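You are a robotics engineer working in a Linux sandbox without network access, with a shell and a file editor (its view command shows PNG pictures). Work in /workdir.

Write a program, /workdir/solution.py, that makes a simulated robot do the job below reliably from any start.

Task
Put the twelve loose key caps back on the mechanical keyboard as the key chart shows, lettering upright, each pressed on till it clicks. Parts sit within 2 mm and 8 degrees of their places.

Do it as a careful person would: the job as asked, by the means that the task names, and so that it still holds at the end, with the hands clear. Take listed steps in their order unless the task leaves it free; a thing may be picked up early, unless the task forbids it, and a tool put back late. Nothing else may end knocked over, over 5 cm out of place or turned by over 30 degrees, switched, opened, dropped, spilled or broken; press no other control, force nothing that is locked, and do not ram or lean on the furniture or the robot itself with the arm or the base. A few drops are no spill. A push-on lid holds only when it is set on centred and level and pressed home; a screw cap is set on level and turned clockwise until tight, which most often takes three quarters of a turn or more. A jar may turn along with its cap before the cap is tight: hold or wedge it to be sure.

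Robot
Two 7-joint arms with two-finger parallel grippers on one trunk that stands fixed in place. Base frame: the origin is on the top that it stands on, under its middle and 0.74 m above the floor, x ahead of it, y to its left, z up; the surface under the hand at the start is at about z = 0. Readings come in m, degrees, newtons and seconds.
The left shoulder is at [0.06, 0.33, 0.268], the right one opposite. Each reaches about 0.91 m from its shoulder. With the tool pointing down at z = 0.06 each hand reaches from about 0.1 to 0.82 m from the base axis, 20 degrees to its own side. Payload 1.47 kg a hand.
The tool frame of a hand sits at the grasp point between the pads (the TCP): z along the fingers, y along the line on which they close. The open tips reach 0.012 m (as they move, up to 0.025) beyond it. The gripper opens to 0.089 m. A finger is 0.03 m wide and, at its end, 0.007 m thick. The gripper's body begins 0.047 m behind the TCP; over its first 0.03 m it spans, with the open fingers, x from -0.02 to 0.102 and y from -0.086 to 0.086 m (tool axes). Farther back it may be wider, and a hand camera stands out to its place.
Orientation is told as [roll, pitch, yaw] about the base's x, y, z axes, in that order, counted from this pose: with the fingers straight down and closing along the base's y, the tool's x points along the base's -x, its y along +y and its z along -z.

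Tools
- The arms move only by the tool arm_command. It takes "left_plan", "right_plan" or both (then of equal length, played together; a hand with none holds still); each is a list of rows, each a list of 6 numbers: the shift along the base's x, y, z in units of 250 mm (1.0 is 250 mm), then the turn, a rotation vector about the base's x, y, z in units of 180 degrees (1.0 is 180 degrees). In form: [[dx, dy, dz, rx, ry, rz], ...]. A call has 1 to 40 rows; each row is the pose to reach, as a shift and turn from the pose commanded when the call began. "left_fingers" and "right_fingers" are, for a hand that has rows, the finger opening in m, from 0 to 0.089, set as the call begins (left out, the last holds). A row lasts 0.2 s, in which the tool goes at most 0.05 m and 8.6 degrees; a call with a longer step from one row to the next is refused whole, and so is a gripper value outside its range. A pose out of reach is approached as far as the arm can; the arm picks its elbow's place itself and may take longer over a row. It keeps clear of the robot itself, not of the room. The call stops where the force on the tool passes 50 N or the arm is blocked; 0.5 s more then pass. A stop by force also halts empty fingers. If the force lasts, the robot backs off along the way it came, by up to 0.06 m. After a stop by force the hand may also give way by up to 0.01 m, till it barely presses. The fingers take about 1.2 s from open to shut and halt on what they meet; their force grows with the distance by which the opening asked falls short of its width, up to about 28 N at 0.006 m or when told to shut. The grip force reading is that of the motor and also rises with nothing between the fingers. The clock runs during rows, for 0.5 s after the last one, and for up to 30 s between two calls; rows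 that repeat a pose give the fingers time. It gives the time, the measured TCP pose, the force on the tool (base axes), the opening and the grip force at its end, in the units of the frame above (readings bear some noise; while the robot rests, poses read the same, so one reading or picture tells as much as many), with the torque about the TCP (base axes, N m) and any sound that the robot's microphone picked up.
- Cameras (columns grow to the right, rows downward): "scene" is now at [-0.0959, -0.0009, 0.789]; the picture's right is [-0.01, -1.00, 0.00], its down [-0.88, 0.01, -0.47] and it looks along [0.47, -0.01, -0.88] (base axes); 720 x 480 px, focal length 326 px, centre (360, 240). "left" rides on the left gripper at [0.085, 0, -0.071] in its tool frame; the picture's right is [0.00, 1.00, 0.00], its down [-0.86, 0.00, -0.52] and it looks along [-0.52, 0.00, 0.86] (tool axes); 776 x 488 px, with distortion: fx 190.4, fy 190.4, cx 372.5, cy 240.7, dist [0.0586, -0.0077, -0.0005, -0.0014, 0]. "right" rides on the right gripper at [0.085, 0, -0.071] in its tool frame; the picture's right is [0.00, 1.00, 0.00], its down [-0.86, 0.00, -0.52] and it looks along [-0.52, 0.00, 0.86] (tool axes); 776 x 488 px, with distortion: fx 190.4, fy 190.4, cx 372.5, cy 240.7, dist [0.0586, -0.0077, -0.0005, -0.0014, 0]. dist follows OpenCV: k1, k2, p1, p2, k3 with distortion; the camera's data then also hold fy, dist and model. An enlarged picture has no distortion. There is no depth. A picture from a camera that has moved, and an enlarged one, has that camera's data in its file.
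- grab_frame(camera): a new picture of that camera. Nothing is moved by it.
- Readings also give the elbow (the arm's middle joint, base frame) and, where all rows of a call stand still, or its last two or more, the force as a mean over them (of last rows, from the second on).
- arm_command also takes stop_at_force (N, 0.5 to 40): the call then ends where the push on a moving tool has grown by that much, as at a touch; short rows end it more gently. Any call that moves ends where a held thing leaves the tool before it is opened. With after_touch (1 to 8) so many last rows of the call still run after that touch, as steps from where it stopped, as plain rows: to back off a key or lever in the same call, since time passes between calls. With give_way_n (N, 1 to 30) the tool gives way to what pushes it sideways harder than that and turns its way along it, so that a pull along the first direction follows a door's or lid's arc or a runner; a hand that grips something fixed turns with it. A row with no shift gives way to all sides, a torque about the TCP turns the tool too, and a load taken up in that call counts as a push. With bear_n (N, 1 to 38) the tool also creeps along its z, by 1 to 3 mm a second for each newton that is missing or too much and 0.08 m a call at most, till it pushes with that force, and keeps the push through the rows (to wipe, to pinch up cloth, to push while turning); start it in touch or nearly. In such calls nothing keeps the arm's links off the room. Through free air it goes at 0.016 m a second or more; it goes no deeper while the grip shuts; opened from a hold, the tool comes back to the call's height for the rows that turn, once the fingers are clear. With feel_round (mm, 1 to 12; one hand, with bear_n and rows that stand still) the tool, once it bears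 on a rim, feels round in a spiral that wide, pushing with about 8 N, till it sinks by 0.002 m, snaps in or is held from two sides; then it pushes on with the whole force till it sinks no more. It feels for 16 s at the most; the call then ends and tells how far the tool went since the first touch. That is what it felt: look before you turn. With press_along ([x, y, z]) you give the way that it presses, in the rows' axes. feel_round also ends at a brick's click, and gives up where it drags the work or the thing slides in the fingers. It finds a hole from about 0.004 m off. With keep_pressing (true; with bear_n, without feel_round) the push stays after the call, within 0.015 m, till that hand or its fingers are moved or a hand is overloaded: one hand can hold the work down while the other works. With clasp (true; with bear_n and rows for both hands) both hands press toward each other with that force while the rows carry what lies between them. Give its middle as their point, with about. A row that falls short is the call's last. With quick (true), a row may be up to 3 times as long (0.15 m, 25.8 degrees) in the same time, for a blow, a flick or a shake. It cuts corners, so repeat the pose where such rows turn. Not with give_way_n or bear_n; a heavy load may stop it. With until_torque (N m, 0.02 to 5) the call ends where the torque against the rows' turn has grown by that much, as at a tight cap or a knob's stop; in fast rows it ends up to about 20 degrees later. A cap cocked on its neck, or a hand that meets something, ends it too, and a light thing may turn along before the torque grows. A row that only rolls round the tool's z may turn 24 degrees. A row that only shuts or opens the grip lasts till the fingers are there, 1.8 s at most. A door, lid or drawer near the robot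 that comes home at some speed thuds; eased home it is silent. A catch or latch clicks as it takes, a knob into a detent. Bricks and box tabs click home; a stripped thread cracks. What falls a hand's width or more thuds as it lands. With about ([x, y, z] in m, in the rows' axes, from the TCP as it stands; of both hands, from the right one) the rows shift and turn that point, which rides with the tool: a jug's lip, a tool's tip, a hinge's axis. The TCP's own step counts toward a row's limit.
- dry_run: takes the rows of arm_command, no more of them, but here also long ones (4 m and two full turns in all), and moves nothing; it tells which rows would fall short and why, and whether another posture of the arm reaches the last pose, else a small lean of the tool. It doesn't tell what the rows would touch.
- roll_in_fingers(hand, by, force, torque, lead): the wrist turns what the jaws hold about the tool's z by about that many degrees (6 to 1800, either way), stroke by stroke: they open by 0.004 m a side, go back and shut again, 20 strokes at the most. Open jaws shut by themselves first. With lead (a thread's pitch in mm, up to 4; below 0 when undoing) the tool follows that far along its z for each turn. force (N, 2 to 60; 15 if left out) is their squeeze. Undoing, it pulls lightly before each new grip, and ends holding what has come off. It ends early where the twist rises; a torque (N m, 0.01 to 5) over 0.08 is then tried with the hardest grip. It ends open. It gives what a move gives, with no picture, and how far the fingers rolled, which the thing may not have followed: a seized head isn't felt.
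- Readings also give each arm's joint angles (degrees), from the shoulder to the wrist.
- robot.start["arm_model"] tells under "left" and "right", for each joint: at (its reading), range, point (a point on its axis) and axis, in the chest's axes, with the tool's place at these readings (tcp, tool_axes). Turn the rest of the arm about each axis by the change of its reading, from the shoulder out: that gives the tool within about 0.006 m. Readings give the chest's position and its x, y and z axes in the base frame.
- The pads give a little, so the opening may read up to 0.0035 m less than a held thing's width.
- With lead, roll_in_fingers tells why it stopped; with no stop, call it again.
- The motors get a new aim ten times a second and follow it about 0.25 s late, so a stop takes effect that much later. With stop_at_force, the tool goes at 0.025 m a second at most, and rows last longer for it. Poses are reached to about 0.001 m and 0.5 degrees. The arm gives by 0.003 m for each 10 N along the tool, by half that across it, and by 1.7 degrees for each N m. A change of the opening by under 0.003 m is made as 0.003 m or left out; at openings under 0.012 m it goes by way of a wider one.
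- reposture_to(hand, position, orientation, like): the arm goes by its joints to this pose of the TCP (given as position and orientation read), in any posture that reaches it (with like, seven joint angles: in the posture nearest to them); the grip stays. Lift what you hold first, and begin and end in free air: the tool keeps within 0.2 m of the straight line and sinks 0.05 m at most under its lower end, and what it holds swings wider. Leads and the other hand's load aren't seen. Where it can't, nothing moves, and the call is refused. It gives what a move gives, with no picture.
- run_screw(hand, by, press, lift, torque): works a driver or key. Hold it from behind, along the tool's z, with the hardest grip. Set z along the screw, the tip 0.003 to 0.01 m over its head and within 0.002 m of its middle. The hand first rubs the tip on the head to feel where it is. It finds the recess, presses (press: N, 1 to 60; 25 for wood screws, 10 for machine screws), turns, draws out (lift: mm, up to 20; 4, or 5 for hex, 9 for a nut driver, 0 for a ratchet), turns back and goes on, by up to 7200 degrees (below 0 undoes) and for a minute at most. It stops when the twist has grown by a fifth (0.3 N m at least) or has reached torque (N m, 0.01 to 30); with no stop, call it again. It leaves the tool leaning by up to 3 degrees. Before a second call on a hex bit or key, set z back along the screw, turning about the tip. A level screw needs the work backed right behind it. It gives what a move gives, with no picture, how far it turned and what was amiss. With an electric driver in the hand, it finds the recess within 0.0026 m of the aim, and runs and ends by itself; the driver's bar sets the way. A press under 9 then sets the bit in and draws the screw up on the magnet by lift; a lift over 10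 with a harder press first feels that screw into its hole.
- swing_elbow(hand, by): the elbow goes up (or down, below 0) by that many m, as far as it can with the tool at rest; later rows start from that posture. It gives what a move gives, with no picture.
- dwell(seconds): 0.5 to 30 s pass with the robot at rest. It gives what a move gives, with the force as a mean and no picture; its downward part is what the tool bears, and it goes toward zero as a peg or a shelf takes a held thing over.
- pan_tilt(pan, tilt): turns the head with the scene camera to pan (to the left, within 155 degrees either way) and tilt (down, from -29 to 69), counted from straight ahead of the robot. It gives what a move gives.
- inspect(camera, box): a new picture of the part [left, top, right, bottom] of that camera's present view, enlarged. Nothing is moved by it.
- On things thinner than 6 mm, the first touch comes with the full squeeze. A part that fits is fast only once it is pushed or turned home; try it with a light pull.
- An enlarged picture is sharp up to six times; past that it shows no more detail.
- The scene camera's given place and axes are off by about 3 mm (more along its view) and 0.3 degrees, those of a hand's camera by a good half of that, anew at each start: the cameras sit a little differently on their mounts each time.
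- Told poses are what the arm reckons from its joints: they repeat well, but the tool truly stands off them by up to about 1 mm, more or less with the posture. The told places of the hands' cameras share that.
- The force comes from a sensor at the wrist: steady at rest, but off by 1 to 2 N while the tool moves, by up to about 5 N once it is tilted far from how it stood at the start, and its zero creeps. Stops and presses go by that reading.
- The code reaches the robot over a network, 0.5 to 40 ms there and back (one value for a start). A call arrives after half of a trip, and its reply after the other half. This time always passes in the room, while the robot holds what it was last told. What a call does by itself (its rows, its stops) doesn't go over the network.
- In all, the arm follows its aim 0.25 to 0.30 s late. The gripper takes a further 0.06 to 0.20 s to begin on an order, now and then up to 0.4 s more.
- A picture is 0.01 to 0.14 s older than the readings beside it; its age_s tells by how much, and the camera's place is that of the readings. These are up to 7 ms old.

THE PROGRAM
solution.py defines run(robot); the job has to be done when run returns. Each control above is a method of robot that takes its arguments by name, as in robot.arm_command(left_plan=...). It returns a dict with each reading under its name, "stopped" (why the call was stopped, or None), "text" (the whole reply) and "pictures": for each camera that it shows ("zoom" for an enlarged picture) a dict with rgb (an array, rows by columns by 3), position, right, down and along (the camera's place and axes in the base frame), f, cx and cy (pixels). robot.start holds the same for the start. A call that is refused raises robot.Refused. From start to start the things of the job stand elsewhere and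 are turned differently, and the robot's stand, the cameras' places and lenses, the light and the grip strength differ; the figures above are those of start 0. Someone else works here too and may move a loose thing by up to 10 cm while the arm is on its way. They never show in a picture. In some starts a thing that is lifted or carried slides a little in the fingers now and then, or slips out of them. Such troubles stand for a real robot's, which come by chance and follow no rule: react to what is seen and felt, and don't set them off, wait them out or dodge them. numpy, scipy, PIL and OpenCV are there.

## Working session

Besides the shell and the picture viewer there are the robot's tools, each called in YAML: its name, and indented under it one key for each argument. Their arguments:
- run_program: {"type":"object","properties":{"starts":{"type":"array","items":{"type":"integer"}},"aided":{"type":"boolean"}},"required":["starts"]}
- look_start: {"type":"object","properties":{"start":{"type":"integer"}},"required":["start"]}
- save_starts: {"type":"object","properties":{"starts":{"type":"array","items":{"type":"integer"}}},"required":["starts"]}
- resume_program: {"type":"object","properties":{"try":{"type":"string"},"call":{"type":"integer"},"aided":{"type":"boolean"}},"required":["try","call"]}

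Start 0 reads:
t: 0.0
left_position: [0.4133, 0.4528, 0.2761]
left_orientation: [0.0, -0.1, 0.0]
left_force: [0.0, 0.0, 0.0]
left_ft_torque: [0.0, 0.0, 0.0]
left_width: 0.0887
left_grasp_force: 0.1
left_joint angles: [-66.8, -27.3, 39.9, 128.5, 17.9, 73.9, 144.6]
left_elbow: [0.0519, 0.226, 0.547]
right_position: [0.462, -0.0179, 0.2452]
right_orientation: [0.0, 0.1, 0.0]
right_force: [0.0, 0.0, 0.0]
right_ft_torque: [0.0, 0.0, 0.0]
right_width: 0.0887
right_grasp_force: 0.0
right_joint angles: [24.5, 7.1, 14.0, 105.8, -1.7, 67.5, -140.9]
right_elbow: [0.1339, -0.2821, 0.5531]
chest position: [-0.0001, -0.0002, 0.2678]
chest axes: [[1.0, 0.0, 0.0], [0.0, 1.0, 0.0], [0.0, 0.0, 1.0]]
head pan, tilt: [-0.9, 62.2]
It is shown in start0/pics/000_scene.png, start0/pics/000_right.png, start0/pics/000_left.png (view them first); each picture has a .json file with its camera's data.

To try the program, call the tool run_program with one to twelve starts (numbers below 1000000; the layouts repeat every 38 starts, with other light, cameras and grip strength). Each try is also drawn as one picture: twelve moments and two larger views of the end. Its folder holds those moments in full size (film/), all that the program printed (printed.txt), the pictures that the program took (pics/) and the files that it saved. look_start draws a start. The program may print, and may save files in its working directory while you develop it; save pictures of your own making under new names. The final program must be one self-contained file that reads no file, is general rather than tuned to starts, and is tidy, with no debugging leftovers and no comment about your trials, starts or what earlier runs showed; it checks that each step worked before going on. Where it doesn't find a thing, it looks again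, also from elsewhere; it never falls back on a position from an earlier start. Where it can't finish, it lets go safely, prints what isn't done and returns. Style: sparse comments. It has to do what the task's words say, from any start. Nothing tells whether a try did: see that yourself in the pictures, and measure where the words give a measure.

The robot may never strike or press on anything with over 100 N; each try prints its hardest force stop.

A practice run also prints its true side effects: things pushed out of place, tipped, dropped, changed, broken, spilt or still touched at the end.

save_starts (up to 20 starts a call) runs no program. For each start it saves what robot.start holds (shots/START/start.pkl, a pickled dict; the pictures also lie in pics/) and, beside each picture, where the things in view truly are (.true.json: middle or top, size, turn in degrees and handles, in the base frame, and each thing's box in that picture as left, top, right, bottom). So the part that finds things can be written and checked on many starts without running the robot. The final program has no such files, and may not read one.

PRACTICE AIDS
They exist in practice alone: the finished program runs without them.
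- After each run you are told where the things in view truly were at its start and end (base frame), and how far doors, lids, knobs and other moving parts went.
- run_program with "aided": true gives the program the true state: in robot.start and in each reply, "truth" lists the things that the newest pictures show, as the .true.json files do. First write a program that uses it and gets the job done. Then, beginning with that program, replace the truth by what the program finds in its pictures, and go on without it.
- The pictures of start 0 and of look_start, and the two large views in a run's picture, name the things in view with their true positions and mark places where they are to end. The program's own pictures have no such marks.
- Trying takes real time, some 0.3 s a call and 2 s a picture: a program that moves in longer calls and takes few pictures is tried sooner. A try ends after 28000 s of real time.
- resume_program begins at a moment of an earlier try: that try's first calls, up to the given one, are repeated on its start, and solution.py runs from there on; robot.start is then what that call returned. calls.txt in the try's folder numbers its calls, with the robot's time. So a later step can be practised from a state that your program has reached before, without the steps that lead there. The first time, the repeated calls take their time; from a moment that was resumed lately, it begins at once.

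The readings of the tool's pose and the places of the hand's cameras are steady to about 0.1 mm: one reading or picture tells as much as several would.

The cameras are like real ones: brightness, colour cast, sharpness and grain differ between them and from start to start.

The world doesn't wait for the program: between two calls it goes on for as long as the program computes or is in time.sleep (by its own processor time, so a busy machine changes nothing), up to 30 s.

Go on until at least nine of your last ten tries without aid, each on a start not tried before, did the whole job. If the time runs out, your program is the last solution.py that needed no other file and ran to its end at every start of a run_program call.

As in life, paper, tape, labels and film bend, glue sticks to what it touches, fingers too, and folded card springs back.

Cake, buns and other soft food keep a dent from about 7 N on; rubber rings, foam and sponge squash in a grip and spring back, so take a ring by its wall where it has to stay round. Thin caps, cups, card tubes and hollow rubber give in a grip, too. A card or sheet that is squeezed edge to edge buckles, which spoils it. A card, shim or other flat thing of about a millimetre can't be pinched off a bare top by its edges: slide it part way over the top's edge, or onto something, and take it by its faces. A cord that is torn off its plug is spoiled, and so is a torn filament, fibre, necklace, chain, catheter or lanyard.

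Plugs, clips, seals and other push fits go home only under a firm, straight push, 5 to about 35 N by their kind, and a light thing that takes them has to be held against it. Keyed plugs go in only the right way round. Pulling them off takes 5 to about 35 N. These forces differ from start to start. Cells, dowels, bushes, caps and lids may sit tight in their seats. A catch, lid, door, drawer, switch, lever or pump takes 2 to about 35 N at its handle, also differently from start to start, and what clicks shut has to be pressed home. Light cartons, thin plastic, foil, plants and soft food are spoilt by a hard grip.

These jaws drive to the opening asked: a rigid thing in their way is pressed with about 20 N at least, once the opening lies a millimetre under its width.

```bash
cd /workdir; ls -laR . | head -50; nproc; free -g; python3 -c "import cv2, numpy, scipy; print(cv2.__version__, numpy.__version__, scipy.__version__)"; pip list 2>/dev/null
```

```text
.:
total 16
drwxr-xr-x  4 agent agent 4096 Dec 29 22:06 .
drwxr-xr-x 22 root  root  4096 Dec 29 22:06 ..
drwxr-xr-x  2 agent agent 4096 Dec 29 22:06 pics
drwxr-xr-x  3 agent agent 4096 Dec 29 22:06 start0

./pics:
total 8
drwxr-xr-x 2 agent agent 4096 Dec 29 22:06 .
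drwxr-xr-x 4 agent agent 4096 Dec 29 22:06 ..

./start0:
total 12
drwxr-xr-x 3 agent agent 4096 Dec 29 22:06 .
drwxr-xr-x 4 agent agent 4096 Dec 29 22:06 ..
drwxr-xr-x 2 agent agent 4096 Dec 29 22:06 pics

./start0/pics:
total 1380
drwxr-xr-x 2 agent agent   4096 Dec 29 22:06 .
drwxr-xr-x 3 agent agent   4096 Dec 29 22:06 ..
-rw-r--r-- 1 agent agent    270 Jan  1  1970 000_left.json
-rw-r--r-- 1 agent agent 500548 Jan  1  1970 000_left.png
-rw-r--r-- 1 agent agent    277 Jan  1  1970 000_right.json
-rw-r--r-- 1 agent agent 388958 Jan  1  1970 000_right.png
-rw-r--r-- 1 agent agent    198 Jan  1  1970 000_scene.json
-rw-r--r-- 1 agent agent 496540 Jan  1  1970 000_scene.png
2
               total        used        free      shared  buff/cache   available
Mem:               3           0           3           0           0           3
Swap:              0           0           0
4.12.0 2.3.5 1.16.1
```

View /workdir/start0/pics/000_scene.png

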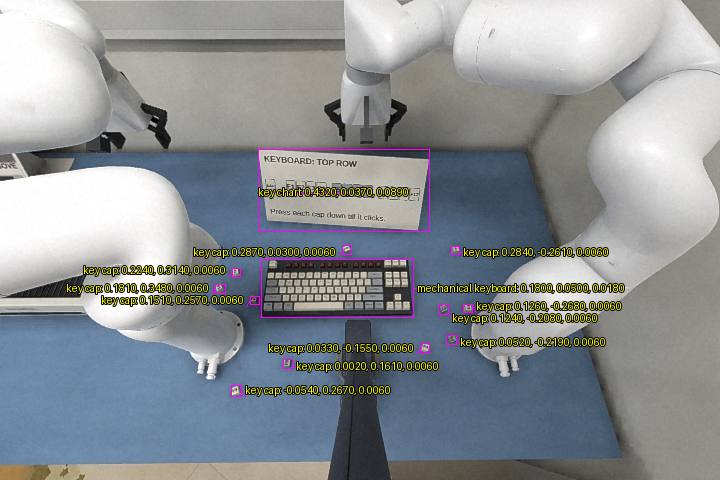

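View /workdir/start0/pics/000_right.png

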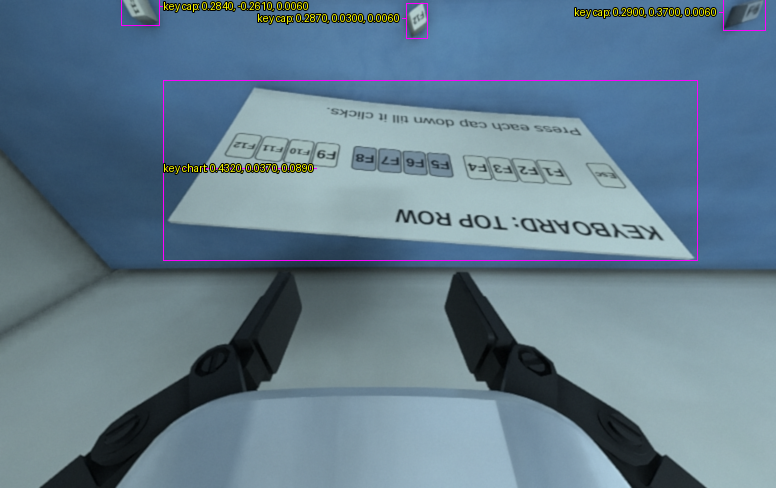

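View /workdir/start0/pics/000_left.png

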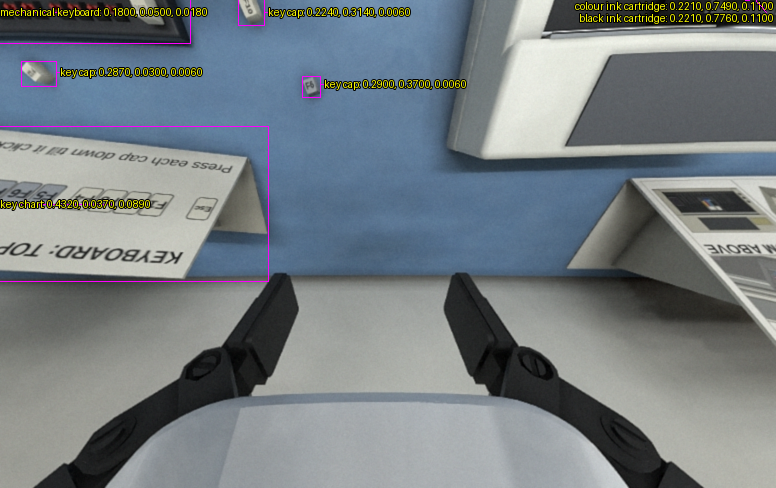

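save_starts:
  starts: [0,1,2,3,4,5,6,7,8,9,10,11,12,13,14,15,16,17,18,19]

```text
shots/0: start.pkl, pics/000_scene.true.json, pics/000_right.true.json, pics/000_left.true.json
shots/1: start.pkl, pics/000_scene.true.json, pics/000_right.true.json, pics/000_left.true.json
shots/2: start.pkl, pics/000_scene.true.json, pics/000_right.true.json, pics/000_left.true.json
shots/3: start.pkl, pics/000_scene.true.json, pics/000_right.true.json, pics/000_left.true.json
shots/4: start.pkl, pics/000_scene.true.json, pics/000_right.true.json, pics/000_left.true.json
shots/5: start.pkl, pics/000_scene.true.json, pics/000_right.true.json, pics/000_left.true.json
shots/6: start.pkl, pics/000_scene.true.json, pics/000_right.true.json, pics/000_left.true.json
shots/7: start.pkl, pics/000_scene.true.json, pics/000_right.true.json, pics/000_left.true.json
shots/8: start.pkl, pics/000_scene.true.json, pics/000_right.true.json, pics/000_left.true.json
shots/9: start.pkl, pics/000_scene.true.json, pics/000_right.true.json, pics/000_left.true.json
shots/10: start.pkl, pics/000_scene.true.json, pics/000_right.true.json, pics/000_left.true.json
shots/11: start.pkl, pics/000_scene.true.json, pics/000_right.true.json, pics/000_left.true.json
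shots/12: start.pkl, pics/000_scene.true.json, pics/000_right.true.json, pics/000_left.true.json
shots/13: start.pkl, pics/000_scene.true.json, pics/000_right.true.json, pics/000_left.true.json
shots/14: start.pkl, pics/000_scene.true.json, pics/000_right.true.json, pics/000_left.true.json
shots/15: start.pkl, pics/000_scene.true.json, pics/000_right.true.json, pics/000_left.true.json
shots/16: start.pkl, pics/000_scene.true.json, pics/000_right.true.json, pics/000_left.true.json
shots/17: start.pkl, pics/000_scene.true.json, pics/000_right.true.json, pics/000_left.true.json
shots/18: start.pkl, pics/000_scene.true.json, pics/000_right.true.json, pics/000_left.true.json
shots/19: start.pkl, pics/000_scene.true.json, pics/000_right.true.json, pics/000_left.true.json
```

```bash
cd /workdir; cat start0/pics/*.json; ls -R shots | head -40
```

```text
{"position": [0.328, 0.4528, 0.3467], "right": [0.0012, 1.0, -0.0], "down": [0.8548, -0.001, 0.519], "along": [0.519, -0.0006, -0.8548], "f": 190.4, "cx": 372.5, "cy": 240.7, "fy": 190.4, "dist": [0.0586, -0.0077, -0.0005, -0.0014, 0], "model": "radial", "age_s": 0.028}{"position": [0.3784, -0.0196, 0.3167], "right": [0.0014, 1.0, 0.0005], "down": [0.8568, -0.0014, 0.5157], "along": [0.5157, -0.0003, -0.8568], "f": 190.4, "cx": 372.5, "cy": 240.7, "fy": 190.4, "dist": [0.0586, -0.0077, -0.0005, -0.0014, 0], "model": "radial", "age_s": 0.034}{"position": [-0.0959, -0.0009, 0.789], "right": [-0.015, -0.9999, 0.0], "down": [-0.8844, 0.0133, -0.4665], "along": [0.4665, -0.007, -0.8845], "f": 325.6, "cx": 360.0, "cy": 240.0, "age_s": 0.021}shots:
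0
1
10
11
12
13
14
15
16
17
18
19
2
3
4
5
6
7
8
9

shots/0:
pics
start.pkl

shots/0/pics:
000_left.json
000_left.png
000_left.true.json
000_right.json
000_right.png
000_right.true.json
000_scene.json
000_scene.png
000_scene.true.json

shots/1:
pics
start.pkl
```

save_starts:
  starts: [20,21,22,23,24,25,26,27,28,29,30,31,32,33,34,35,36,37]

```text
shots/20: start.pkl, pics/000_scene.true.json, pics/000_right.true.json, pics/000_left.true.json
shots/21: start.pkl, pics/000_scene.true.json, pics/000_right.true.json, pics/000_left.true.json
shots/22: start.pkl, pics/000_scene.true.json, pics/000_right.true.json, pics/000_left.true.json
shots/23: start.pkl, pics/000_scene.true.json, pics/000_right.true.json, pics/000_left.true.json
shots/24: start.pkl, pics/000_scene.true.json, pics/000_right.true.json, pics/000_left.true.json
shots/25: start.pkl, pics/000_scene.true.json, pics/000_right.true.json, pics/000_left.true.json
shots/26: start.pkl, pics/000_scene.true.json, pics/000_right.true.json, pics/000_left.true.json
shots/27: start.pkl, pics/000_scene.true.json, pics/000_right.true.json, pics/000_left.true.json
shots/28: start.pkl, pics/000_scene.true.json, pics/000_right.true.json, pics/000_left.true.json
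shots/29: start.pkl, pics/000_scene.true.json, pics/000_right.true.json, pics/000_left.true.json
shots/30: start.pkl, pics/000_scene.true.json, pics/000_right.true.json, pics/000_left.true.json
shots/31: start.pkl, pics/000_scene.true.json, pics/000_right.true.json, pics/000_left.true.json
shots/32: start.pkl, pics/000_scene.true.json, pics/000_right.true.json, pics/000_left.true.json
shots/33: start.pkl, pics/000_scene.true.json, pics/000_right.true.json, pics/000_left.true.json
shots/34: start.pkl, pics/000_scene.true.json, pics/000_right.true.json, pics/000_left.true.json
shots/35: start.pkl, pics/000_scene.true.json, pics/000_right.true.json, pics/000_left.true.json
shots/36: start.pkl, pics/000_scene.true.json, pics/000_right.true.json, pics/000_left.true.json
shots/37: start.pkl, pics/000_scene.true.json, pics/000_right.true.json, pics/000_left.true.json
```

```bash
cd /workdir; cat shots/0/pics/000_scene.true.json; echo; python3 -c "
import pickle
s=pickle.load(open('shots/0/start.pkl','rb'))
for k,v in s.items():
    if k=='pictures':
        for c,p in v.items(): print(c,{a:(b if a!='rgb' else b.shape) for a,b in p.items()})
    else: print(k,repr(v))
"
```

```text
{"time_s": 0.0, "things": [{"name": "key cap", "centre": [0.181, 0.348, 0.006], "size": [0.018, 0.018, 0.012], "yaw": -142.0, "tilt": 0, "foot_top_z": [0.0, 0.012], "box": [215, 284, 225, 293]}, {"name": "key cap", "centre": [0.151, 0.257, 0.006], "size": [0.018, 0.018, 0.012], "yaw": -92.0, "tilt": 0, "foot_top_z": [0.0, 0.012], "box": [250, 296, 259, 304]}, {"name": "key cap", "centre": [0.126, -0.268, 0.006], "size": [0.018, 0.018, 0.012], "yaw": 178.0, "tilt": 0, "foot_top_z": [0.0, 0.012], "box": [463, 304, 472, 312]}, {"name": "key cap", "centre": [0.033, -0.155, 0.006], "size": [0.018, 0.018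, 0.012], "yaw": -111.0, "tilt": 0, "foot_top_z": [0.0, 0.012], "box": [420, 343, 429, 353]}, {"name": "key cap", "centre": [0.052, -0.219, 0.006], "size": [0.018, 0.018, 0.012], "yaw": 22.0, "tilt": 0, "foot_top_z": [0.0, 0.012], "box": [446, 335, 456, 344]}, {"name": "key cap", "centre": [0.29, 0.37, 0.006], "size": [0.018, 0.018, 0.012], "yaw": 106.0, "tilt": 0, "foot_top_z": [0.0, 0.012]}, {"name": "key cap", "centre": [0.124, -0.208, 0.006], "size": [0.018, 0.018, 0.012], "yaw": 115.0, "tilt": 0, "foot_top_z": [0.0, 0.012], "box": [438, 304, 448, 314]}, {"name": "key cap", "centre": [0.002, 0.161, 0.006], "size": [0.018, 0.018, 0.012], "yaw": -6.0, "tilt": 0, "foot_top_z": [0.0, 0.012], "box": [283, 359, 292, 368]}, {"name": "key cap", "centre": [-0.054, 0.267, 0.006], "size": [0.018, 0.018, 0.012], "yaw": -69.0, "tilt": 0, "foot_top_z": [0.0, 0.012], "box": [231, 385, 241, 396]}, {"name": "key cap", "centre": [0.224, 0.314, 0.006], "size": [0.018, 0.018, 0.012], "yaw": 15.0, "tilt": 0, "foot_top_z": [0.0, 0.012], "box": [232, 268, 240, 277]}, {"name": "key cap", "centre": [0.284, -0.261, 0.006], "size": [0.018, 0.018, 0.012], "yaw": 7.0, "tilt": 0, "foot_top_z": [0.0, 0.012], "box": [451, 246, 459, 254]}, {"name": "key cap", "centre": [0.287, 0.03, 0.006], "size": [0.018, 0.018, 0.012], "yaw": -62.0, "tilt": 0, "foot_top_z": [0.0, 0.012], "box": [342, 245, 351, 254]}, {"name": "key chart", "centre": [0.432, 0.037, 0.089], "size": [0.42, 0.143, 0.179], "yaw": -95.0, "tilt": 0, "foot_top_z": [0.0, 0.179], "box": [258, 149, 429, 231]}, {"name": "mechanical keyboard", "centre": [0.18, 0.05, 0.018], "size": [0.362, 0.144, 0.036], "yaw": -90.0, "tilt": 0, "foot_top_z": [0.0, 0.036], "box": [261, 259, 413, 317]}, {"name": "colour ink cartridge", "centre": [0.221, 0.749, 0.11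], "size": [0.031, 0.053, 0.052], "yaw": -90.0, "tilt": 0, "foot_top_z": [0.084, 0.136]}, {"name": "black ink cartridge", "centre": [0.221, 0.776, 0.11], "size": [0.021, 0.053, 0.052], "yaw": -90.0, "tilt": 0, "foot_top_z": [0.084, 0.136]}]}
stopped None
text 't: 0.0\nleft_position: [0.4133, 0.4528, 0.2761]\nleft_orientation: [0.0, -0.1, 0.0]\nleft_force: [0.0, 0.0, 0.0]\nleft_ft_torque: [0.0, 0.0, 0.0]\nleft_width: 0.0887\nleft_grasp_force: 0.1\nleft_joint angles: [-66.8, -27.3, 39.9, 128.5, 17.9, 73.9, 144.6]\nleft_elbow: [0.0519, 0.226, 0.547]\nright_position: [0.462, -0.0179, 0.2452]\nright_orientation: [0.0, 0.1, 0.0]\nright_force: [0.0, 0.0, 0.0]\nright_ft_torque: [0.0, 0.0, 0.0]\nright_width: 0.0887\nright_grasp_force: 0.0\nright_joint angles: [24.5, 7.1, 14.0, 105.8, -1.7, 67.5, -140.9]\nright_elbow: [0.1339, -0.2821, 0.5531]\nchest position: [-0.0001, -0.0002, 0.2678]\nchest axes: [[1.0, 0.0, 0.0], [0.0, 1.0, 0.0], [0.0, 0.0, 1.0]]\nhead pan, tilt: [-0.9, 62.2]'
t 0.0
left_position [0.4133, 0.4528, 0.2761]
left_orientation [0.0, -0.1, 0.0]
left_force [0.0, 0.0, 0.0]
left_ft_torque [0.0, 0.0, 0.0]
left_width 0.0887
left_grasp_force 0.1
left_joint angles [-66.8, -27.3, 39.9, 128.5, 17.9, 73.9, 144.6]
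left_elbow [0.0519, 0.226, 0.547]
right_position [0.462, -0.0179, 0.2452]
right_orientation [0.0, 0.1, 0.0]
right_force [0.0, 0.0, 0.0]
right_ft_torque [0.0, 0.0, 0.0]
right_width 0.0887
right_grasp_force 0.0
right_joint angles [24.5, 7.1, 14.0, 105.8, -1.7, 67.5, -140.9]
right_elbow [0.1339, -0.2821, 0.5531]
chest position [-0.0001, -0.0002, 0.2678]
chest axes [[1.0, 0.0, 0.0], [0.0, 1.0, 0.0], [0.0, 0.0, 1.0]]
head pan, tilt [-0.9, 62.2]
scene {'position': array([-0.0959, -0.0009,  0.789 ]), 'right': array([-0.015 , -0.9999,  0.    ]), 'down': array([-0.8844,  0.0133, -0.4665]), 'along': array([ 0.4665, -0.007 , -0.8845]), 'f': 325.6, 'cx': 360.0, 'cy': 240.0, 'age_s': 0.021, 'rgb': (480, 720, 3)}
right {'position': array([ 0.3784, -0.0196,  0.3167]), 'right': array([1.4e-03, 1.0e+00, 5.0e-04]), 'down': array([ 0.8568, -0.0014,  0.5157]), 'along': array([ 5.157e-01, -3.000e-04, -8.568e-01]), 'f': 190.4, 'cx': 372.5, 'cy': 240.7, 'fy': 190.4, 'dist': array([ 0.0586, -0.0077, -0.0005, -0.0014,  0.    ]), 'model': 'radial', 'age_s': 0.034, 'rgb': (488, 776, 3)}
left {'position': array([0.328 , 0.4528, 0.3467]), 'right': array([ 0.0012,  1.    , -0.    ]), 'down': array([ 0.8548, -0.001 ,  0.519 ]), 'along': array([ 5.190e-01, -6.000e-04, -8.548e-01]), 'f': 190.4, 'cx': 372.5, 'cy': 240.7, 'fy': 190.4, 'dist': array([ 0.0586, -0.0077, -0.0005, -0.0014,  0.    ]), 'model': 'radial', 'age_s': 0.028, 'rgb': (488, 776, 3)}
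arm_model {'left': {'at': [-66.84, -27.3, 39.87, 128.45, 17.88, 73.85, 144.64], 'range': [[-175.0, 175.0], [-116.0, 118.0], [-175.0, 175.0], [-3.0, 181.0], [-175.0, 175.0], [-95.0, 178.0], [-175.0, 175.0]], 'point': [[0.06, 0.33, 0.0], [0.06, 0.33, 0.0], [0.0071, 0.2064, 0.2604], [0.0522, 0.2261, 0.2789], [0.351, 0.409, 0.2549], [0.351, 0.409, 0.2549], [0.4131, 0.453, 0.158]], 'axis': [[0.0, 0.0, -1.0], [-0.9194, 0.3933, 0.0], [0.1804, 0.4217, -0.8886], [-0.4817, 0.8256, 0.294], [-0.7838, -0.5559, 0.2769], [-0.5788, 0.8155, -0.0011], [-0.0017, 0.0002, 1.0]], 'slides': [False, False, False, False, False, False, False], 'tcp': [0.4134, 0.4529, 0.0082], 'tool_axes': [[-1.0, 0.0, -0.0017], [0.0, 1.0, -0.0002], [0.0017, -0.0002, -1.0]]}, 'right': {'at': [24.49, 7.09, 14.02, 105.76, -1.75, 67.46, -140.9], 'range': [[-175.0, 175.0], [-116.0, 118.0], [-175.0, 175.0], [-3.0, 181.0], [-175.0, 175.0], [-95.0, 178.0], [-175.0, 175.0]], 'point': [[0.06, -0.33, 0.0], [0.06, -0.33, 0.0], [0.0929, -0.315, 0.2908], [0.1336, -0.2825, 0.2845], [0.4036, -0.0661, 0.2242], [0.4036, -0.0661, 0.2242], [0.4624, -0.0182, 0.1271]], 'axis': [[0.0, 0.0, 1.0], [-0.4146, 0.91, 0.0], [0.1123, 0.0512, 0.9924], [-0.621, 0.7832, 0.0299], [0.7161, 0.5825, -0.3847], [-0.6304, 0.7762, 0.0018], [-0.0023, 0.0004, -1.0]], 'slides': [False, False, False, False, False, False, False], 'tcp': [0.462, -0.0181, -0.0227], 'tool_axes': [[-1.0, 0.0003, 0.0023], [0.0003, 1.0, 0.0004], [-0.0023, 0.0004, -1.0]]}}
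```

```bash
cd /workdir; mkdir -p dev; cat > dev/mont.py <<'E'
import sys, cv2, numpy as np
def mont(ims, cols, size=None):
    if size: ims=[cv2.resize(i,size,interpolation=cv2.INTER_AREA) for i in ims]
    h=max(i.shape[0] for i in ims); w=max(i.shape[1] for i in ims)
    rows=(len(ims)+cols-1)//cols
    out=np.zeros((rows*h,cols*w,3),np.uint8)
    for k,i in enumerate(ims):
        if i.ndim==2: i=cv2.cvtColor(i,cv2.COLOR_GRAY2BGR)
        out[k//cols*h:k//cols*h+i.shape[0],k%cols*w:k%cols*w+i.shape[1]]=i
    return out
E
cd dev; python3 -c "
from mont import *
for b in range(4):
    ims=[]
    for s in range(b*9+1,b*9+10):
        i=cv2.imread(f'../shots/{s}/pics/000_scene.png'); cv2.putText(i,str(s),(10,30),0,1,(0,0,255),2); ims.append(i)
    cv2.imwrite(f'm{b}.png',mont(ims,3,(660,440)))
"
python3 -c "
import json,pickle,numpy as np
for s in range(38):
    t=json.load(open(f'../shots/{s}/pics/000_scene.true.json'))['things']
    st=pickle.load(open(f'../shots/{s}/start.pkl','rb'))
    caps=[x for x in t if x['name']=='key cap']
    c=np.array([x['centre'] for x in caps])
    print(s,len(caps),'x',c[:,0].min(),c[:,0].max(),'y',c[:,1].min(),c[:,1].max(),'z',c[:,2].min(),c[:,2].max(),set(x['tilt'] for x in caps),set(tuple(x['size']) for x in caps))
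    print('    ',[(x['name'],x['centre'],x['size'],x['yaw']) for x in t if x['name'] in('key chart','mechanical keyboard')], [x['name'] for x in t if x['name'] not in('key cap','key chart','mechanical keyboard')], st['arm_model']['left']['point'][0])
"
```

```text
0 12 x -0.054 0.29 y -0.268 0.37 z 0.006 0.006 {0} {(0.018, 0.018, 0.012)}
     [('key chart', [0.432, 0.037, 0.089], [0.42, 0.143, 0.179], -95.0), ('mechanical keyboard', [0.18, 0.05, 0.018], [0.362, 0.144, 0.036], -90.0)] ['colour ink cartridge', 'black ink cartridge'] [0.06, 0.33, 0.0]
1 12 x 0.026 0.315 y -0.452 0.273 z 0.006 0.006 {0} {(0.018, 0.018, 0.012)}
     [('key chart', [0.43, -0.108, 0.089], [0.42, 0.143, 0.179], -85.0), ('mechanical keyboard', [0.23, -0.05, 0.018], [0.362, 0.144, 0.036], -90.0)] [] [0.06, 0.33, 0.0]
2 12 x -0.013 0.432 y -0.408 0.413 z 0.006 0.006 {0} {(0.018, 0.018, 0.012)}
     [('key chart', [0.496, -0.075, 0.089], [0.42, 0.143, 0.179], -89.0), ('mechanical keyboard', [0.23, 0.0, 0.018], [0.362, 0.144, 0.036], -90.0)] [] [0.06, 0.33, 0.0]
3 12 x 0.025 0.405 y -0.744 -0.087 z 0.006 0.006 {0} {(0.018, 0.018, 0.012)}
     [] ['colour ink cartridge', 'black ink cartridge', 'clogged print head', 'inkjet printer'] [0.06, 0.33, 0.0]
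4 11 x 0.101 0.461 y -0.631 0.016 z 0.006 0.006 {0} {(0.018, 0.018, 0.012)}
     [('key chart', [0.499, -0.247, 0.089], [0.42, 0.143, 0.179], -101.0), ('mechanical keyboard', [0.28, -0.3, 0.018], [0.362, 0.144, 0.036], -90.0)] [] [0.06, 0.33, 0.0]
5 11 x -0.009 0.403 y -0.282 0.301 z 0.006 0.006 {0} {(0.018, 0.018, 0.012)}
     [('key chart', [0.44, 0.042, 0.089], [0.42, 0.143, 0.179], -88.0), ('mechanical keyboard', [0.18, 0.05, 0.018], [0.362, 0.144, 0.036], -90.0)] ['colour ink cartridge', 'inkjet printer'] [0.06, 0.33, 0.0]
6 12 x 0.13 0.425 y -0.774 -0.039 z 0.006 0.006 {0} {(0.018, 0.018, 0.012)}
     [('key chart', [0.526, -0.278, 0.089], [0.42, 0.143, 0.179], -85.0)] ['colour ink cartridge', 'black ink cartridge'] [0.06, 0.33, 0.0]
7 12 x 0.011 0.472 y -0.233 0.399 z 0.006 0.006 {0} {(0.018, 0.018, 0.012)}
     [('key chart', [0.482, 0.029, 0.089], [0.42, 0.143, 0.179], -92.0), ('mechanical keyboard', [0.23, 0.05, 0.018], [0.362, 0.144, 0.036], -90.0)] [] [0.06, 0.33, 0.0]
8 12 x -0.041 0.342 y -0.316 0.431 z 0.006 0.006 {0} {(0.018, 0.018, 0.012)}
     [('key chart', [0.457, 0.126, 0.089], [0.42, 0.143, 0.179], -91.0), ('mechanical keyboard', [0.23, 0.05, 0.018], [0.362, 0.144, 0.036], -90.0)] [] [0.06, 0.33, 0.0]
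9 12 x 0.097 0.401 y -0.777 -0.032 z 0.006 0.006 {0} {(0.018, 0.018, 0.012)}
     [('key chart', [0.516, -0.464, 0.089], [0.42, 0.143, 0.179], -90.0)] ['colour ink cartridge'] [0.06, 0.33, 0.0]
10 11 x 0.066 0.369 y -0.217 0.381 z 0.006 0.006 {0} {(0.018, 0.018, 0.012)}
     [('key chart', [0.498, 0.11, 0.089], [0.42, 0.143, 0.179], -98.0), ('mechanical keyboard', [0.23, 0.05, 0.018], [0.362, 0.144, 0.036], -90.0)] [] [0.06, 0.33, 0.0]
11 12 x 0.11 0.412 y -0.724 -0.079 z 0.006 0.006 {0} {(0.018, 0.018, 0.012)}
     [('key chart', [0.516, -0.338, 0.089], [0.42, 0.143, 0.179], -89.0), ('mechanical keyboard', [0.28, -0.4, 0.018], [0.362, 0.144, 0.036], -90.0)] ['colour ink cartridge'] [0.06, 0.33, 0.0]
12 11 x -0.032 0.43 y -0.364 0.291 z 0.006 0.006 {0} {(0.018, 0.018, 0.012)}
     [('key chart', [0.475, -0.125, 0.089], [0.42, 0.143, 0.179], -96.0), ('mechanical keyboard', [0.23, -0.05, 0.018], [0.362, 0.144, 0.036], -90.0)] [] [0.06, 0.33, 0.0]
13 12 x 0.084 0.441 y -0.755 -0.038 z 0.006 0.006 {0} {(0.018, 0.018, 0.012)}
     [] ['colour ink cartridge', 'black ink cartridge', 'clogged print head', 'inkjet printer'] [0.06, 0.33, 0.0]
14 12 x 0.013 0.476 y -0.752 -0.015 z 0.006 0.006 {0} {(0.018, 0.018, 0.012)}
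     [('key chart', [0.535, -0.3, 0.089], [0.42, 0.143, 0.179], -91.0)] ['colour ink cartridge', 'black ink cartridge', 'clogged print head'] [0.06, 0.33, 0.0]
15 12 x 0.054 0.5 y -0.597 0.117 z 0.006 0.006 {0} {(0.018, 0.018, 0.012)}
     [('key chart', [0.538, -0.207, 0.089], [0.42, 0.143, 0.179], -87.0), ('mechanical keyboard', [0.28, -0.3, 0.018], [0.362, 0.144, 0.036], -90.0)] [] [0.06, 0.33, 0.0]
16 12 x 0.119 0.471 y -0.66 -0.076 z 0.006 0.006 {0} {(0.018, 0.018, 0.012)}
     [('key chart', [0.538, -0.409, 0.089], [0.42, 0.143, 0.179], -97.0)] ['colour ink cartridge', 'black ink cartridge', 'clogged print head'] [0.06, 0.33, 0.0]
17 12 x 0.077 0.407 y -0.762 -0.05 z 0.006 0.006 {0} {(0.018, 0.018, 0.012)}
     [] ['colour ink cartridge', 'black ink cartridge', 'clogged print head', 'inkjet printer'] [0.06, 0.33, 0.0]
18 12 x 0.06 0.378 y -0.284 0.351 z 0.006 0.006 {0} {(0.018, 0.018, 0.012)}
     [('key chart', [0.494, 0.094, 0.089], [0.42, 0.143, 0.179], -85.0), ('mechanical keyboard', [0.23, 0.05, 0.018], [0.362, 0.144, 0.036], -90.0)] [] [0.06, 0.33, 0.0]
19 11 x 0.111 0.402 y -0.65 0.026 z 0.006 0.006 {0} {(0.018, 0.018, 0.012)}
     [('key chart', [0.529, -0.236, 0.089], [0.42, 0.143, 0.179], -87.0), ('mechanical keyboard', [0.28, -0.3, 0.018], [0.362, 0.144, 0.036], -90.0)] [] [0.06, 0.33, 0.0]
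20 12 x 0.078 0.427 y -0.688 0.027 z 0.006 0.006 {0} {(0.018, 0.018, 0.012)}
     [('key chart', [0.549, -0.362, 0.089], [0.42, 0.143, 0.179], -96.0), ('mechanical keyboard', [0.28, -0.3, 0.018], [0.362, 0.144, 0.036], -90.0)] [] [0.06, 0.33, 0.0]
21 12 x 0.008 0.341 y -0.666 0.048 z 0.006 0.006 {0} {(0.018, 0.018, 0.012)}
     [('key chart', [0.5, -0.263, 0.089], [0.42, 0.143, 0.179], -102.0)] ['colour ink cartridge'] [0.06, 0.33, 0.0]
22 11 x 0.08 0.391 y -0.643 0.038 z 0.006 0.006 {0} {(0.018, 0.018, 0.012)}
     [('key chart', [0.511, -0.368, 0.089], [0.42, 0.143, 0.179], -94.0), ('mechanical keyboard', [0.28, -0.3, 0.018], [0.362, 0.144, 0.036], -90.0)] [] [0.06, 0.33, 0.0]
23 11 x -0.013 0.366 y -0.373 0.261 z 0.006 0.006 {0} {(0.018, 0.018, 0.012)}
     [('key chart', [0.473, -0.038, 0.089], [0.42, 0.143, 0.179], -88.0), ('mechanical keyboard', [0.23, -0.05, 0.018], [0.362, 0.144, 0.036], -90.0)] [] [0.06, 0.33, 0.0]
24 12 x 0.059 0.337 y -0.358 0.329 z 0.006 0.006 {0} {(0.018, 0.018, 0.012)}
     [('key chart', [0.492, -0.04, 0.089], [0.42, 0.143, 0.179], -81.0), ('mechanical keyboard', [0.23, -0.05, 0.018], [0.362, 0.144, 0.036], -90.0)] [] [0.06, 0.33, 0.0]
25 12 x 0.103 0.415 y -0.313 0.372 z 0.006 0.006 {0} {(0.018, 0.018, 0.012)}
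     [('key chart', [0.468, 0.132, 0.089], [0.42, 0.143, 0.179], -88.0), ('mechanical keyboard', [0.23, 0.05, 0.018], [0.362, 0.144, 0.036], -90.0)] [] [0.06, 0.33, 0.0]
26 12 x 0.111 0.414 y -0.732 0.019 z 0.006 0.006 {0} {(0.018, 0.018, 0.012)}
     [('key chart', [0.561, -0.291, 0.089], [0.42, 0.143, 0.179], -103.0)] [] [0.06, 0.33, 0.0]
27 11 x 0.062 0.472 y -0.539 0.144 z 0.006 0.006 {0} {(0.018, 0.018, 0.012)}
     [('key chart', [0.486, -0.159, 0.089], [0.42, 0.143, 0.179], -93.0), ('mechanical keyboard', [0.23, -0.25, 0.018], [0.362, 0.144, 0.036], -90.0)] [] [0.06, 0.33, 0.0]
28 11 x 0.019 0.351 y -0.36 0.29 z 0.006 0.006 {0} {(0.018, 0.018, 0.012)}
     [('key chart', [0.498, 0.024, 0.089], [0.42, 0.143, 0.179], -90.0), ('mechanical keyboard', [0.23, -0.05, 0.018], [0.362, 0.144, 0.036], -90.0)] [] [0.06, 0.33, 0.0]
29 12 x 0.076 0.349 y -0.725 0.041 z 0.006 0.006 {0} {(0.018, 0.018, 0.012)}
     [] [] [0.06, 0.33, 0.0]
30 12 x 0.098 0.459 y -0.67 0.021 z 0.006 0.006 {0} {(0.018, 0.018, 0.012)}
     [] ['colour ink cartridge'] [0.06, 0.33, 0.0]
31 12 x 0.103 0.388 y -0.665 -0.022 z 0.006 0.006 {0} {(0.018, 0.018, 0.012)}
     [('key chart', [0.556, -0.257, 0.089], [0.42, 0.143, 0.179], -81.0)] [] [0.06, 0.33, 0.0]
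32 12 x 0.047 0.376 y -0.336 0.309 z 0.006 0.006 {0} {(0.018, 0.018, 0.012)}
     [('key chart', [0.478, -0.05, 0.089], [0.42, 0.143, 0.179], -82.0), ('mechanical keyboard', [0.23, 0.0, 0.018], [0.362, 0.144, 0.036], -90.0)] [] [0.06, 0.33, 0.0]
33 11 x 0.007 0.359 y -0.367 0.468 z 0.006 0.006 {0} {(0.018, 0.018, 0.012)}
     [('key chart', [0.482, 0.069, 0.089], [0.42, 0.143, 0.179], -90.0), ('mechanical keyboard', [0.23, 0.05, 0.018], [0.362, 0.144, 0.036], -90.0)] [] [0.06, 0.33, 0.0]
34 12 x 0.048 0.351 y -0.507 0.17 z 0.006 0.006 {0} {(0.018, 0.018, 0.012)}
     [('key chart', [0.474, -0.165, 0.089], [0.42, 0.143, 0.179], -89.0), ('mechanical keyboard', [0.23, -0.15, 0.018], [0.362, 0.144, 0.036], -90.0)] [] [0.06, 0.33, 0.0]
35 12 x 0.041 0.422 y -0.718 -0.059 z 0.006 0.006 {0} {(0.018, 0.018, 0.012)}
     [('key chart', [0.556, -0.298, 0.089], [0.42, 0.143, 0.179], -84.0), ('mechanical keyboard', [0.28, -0.3, 0.018], [0.362, 0.144, 0.036], -90.0)] [] [0.06, 0.33, 0.0]
36 12 x 0.083 0.376 y -0.489 0.234 z 0.006 0.006 {0} {(0.018, 0.018, 0.012)}
     [('key chart', [0.468, -0.044, 0.089], [0.42, 0.143, 0.179], -99.0), ('mechanical keyboard', [0.23, -0.15, 0.018], [0.362, 0.144, 0.036], -90.0)] [] [0.06, 0.33, 0.0]
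37 12 x 0.074 0.395 y -0.704 0.0 z 0.006 0.006 {0} {(0.018, 0.018, 0.012)}
     [('key chart', [0.54, -0.261, 0.089], [0.42, 0.143, 0.179], -71.0), ('mechanical keyboard', [0.28, -0.3, 0.018], [0.362, 0.144, 0.036], -90.0)] [] [0.06, 0.33, 0.0]
```

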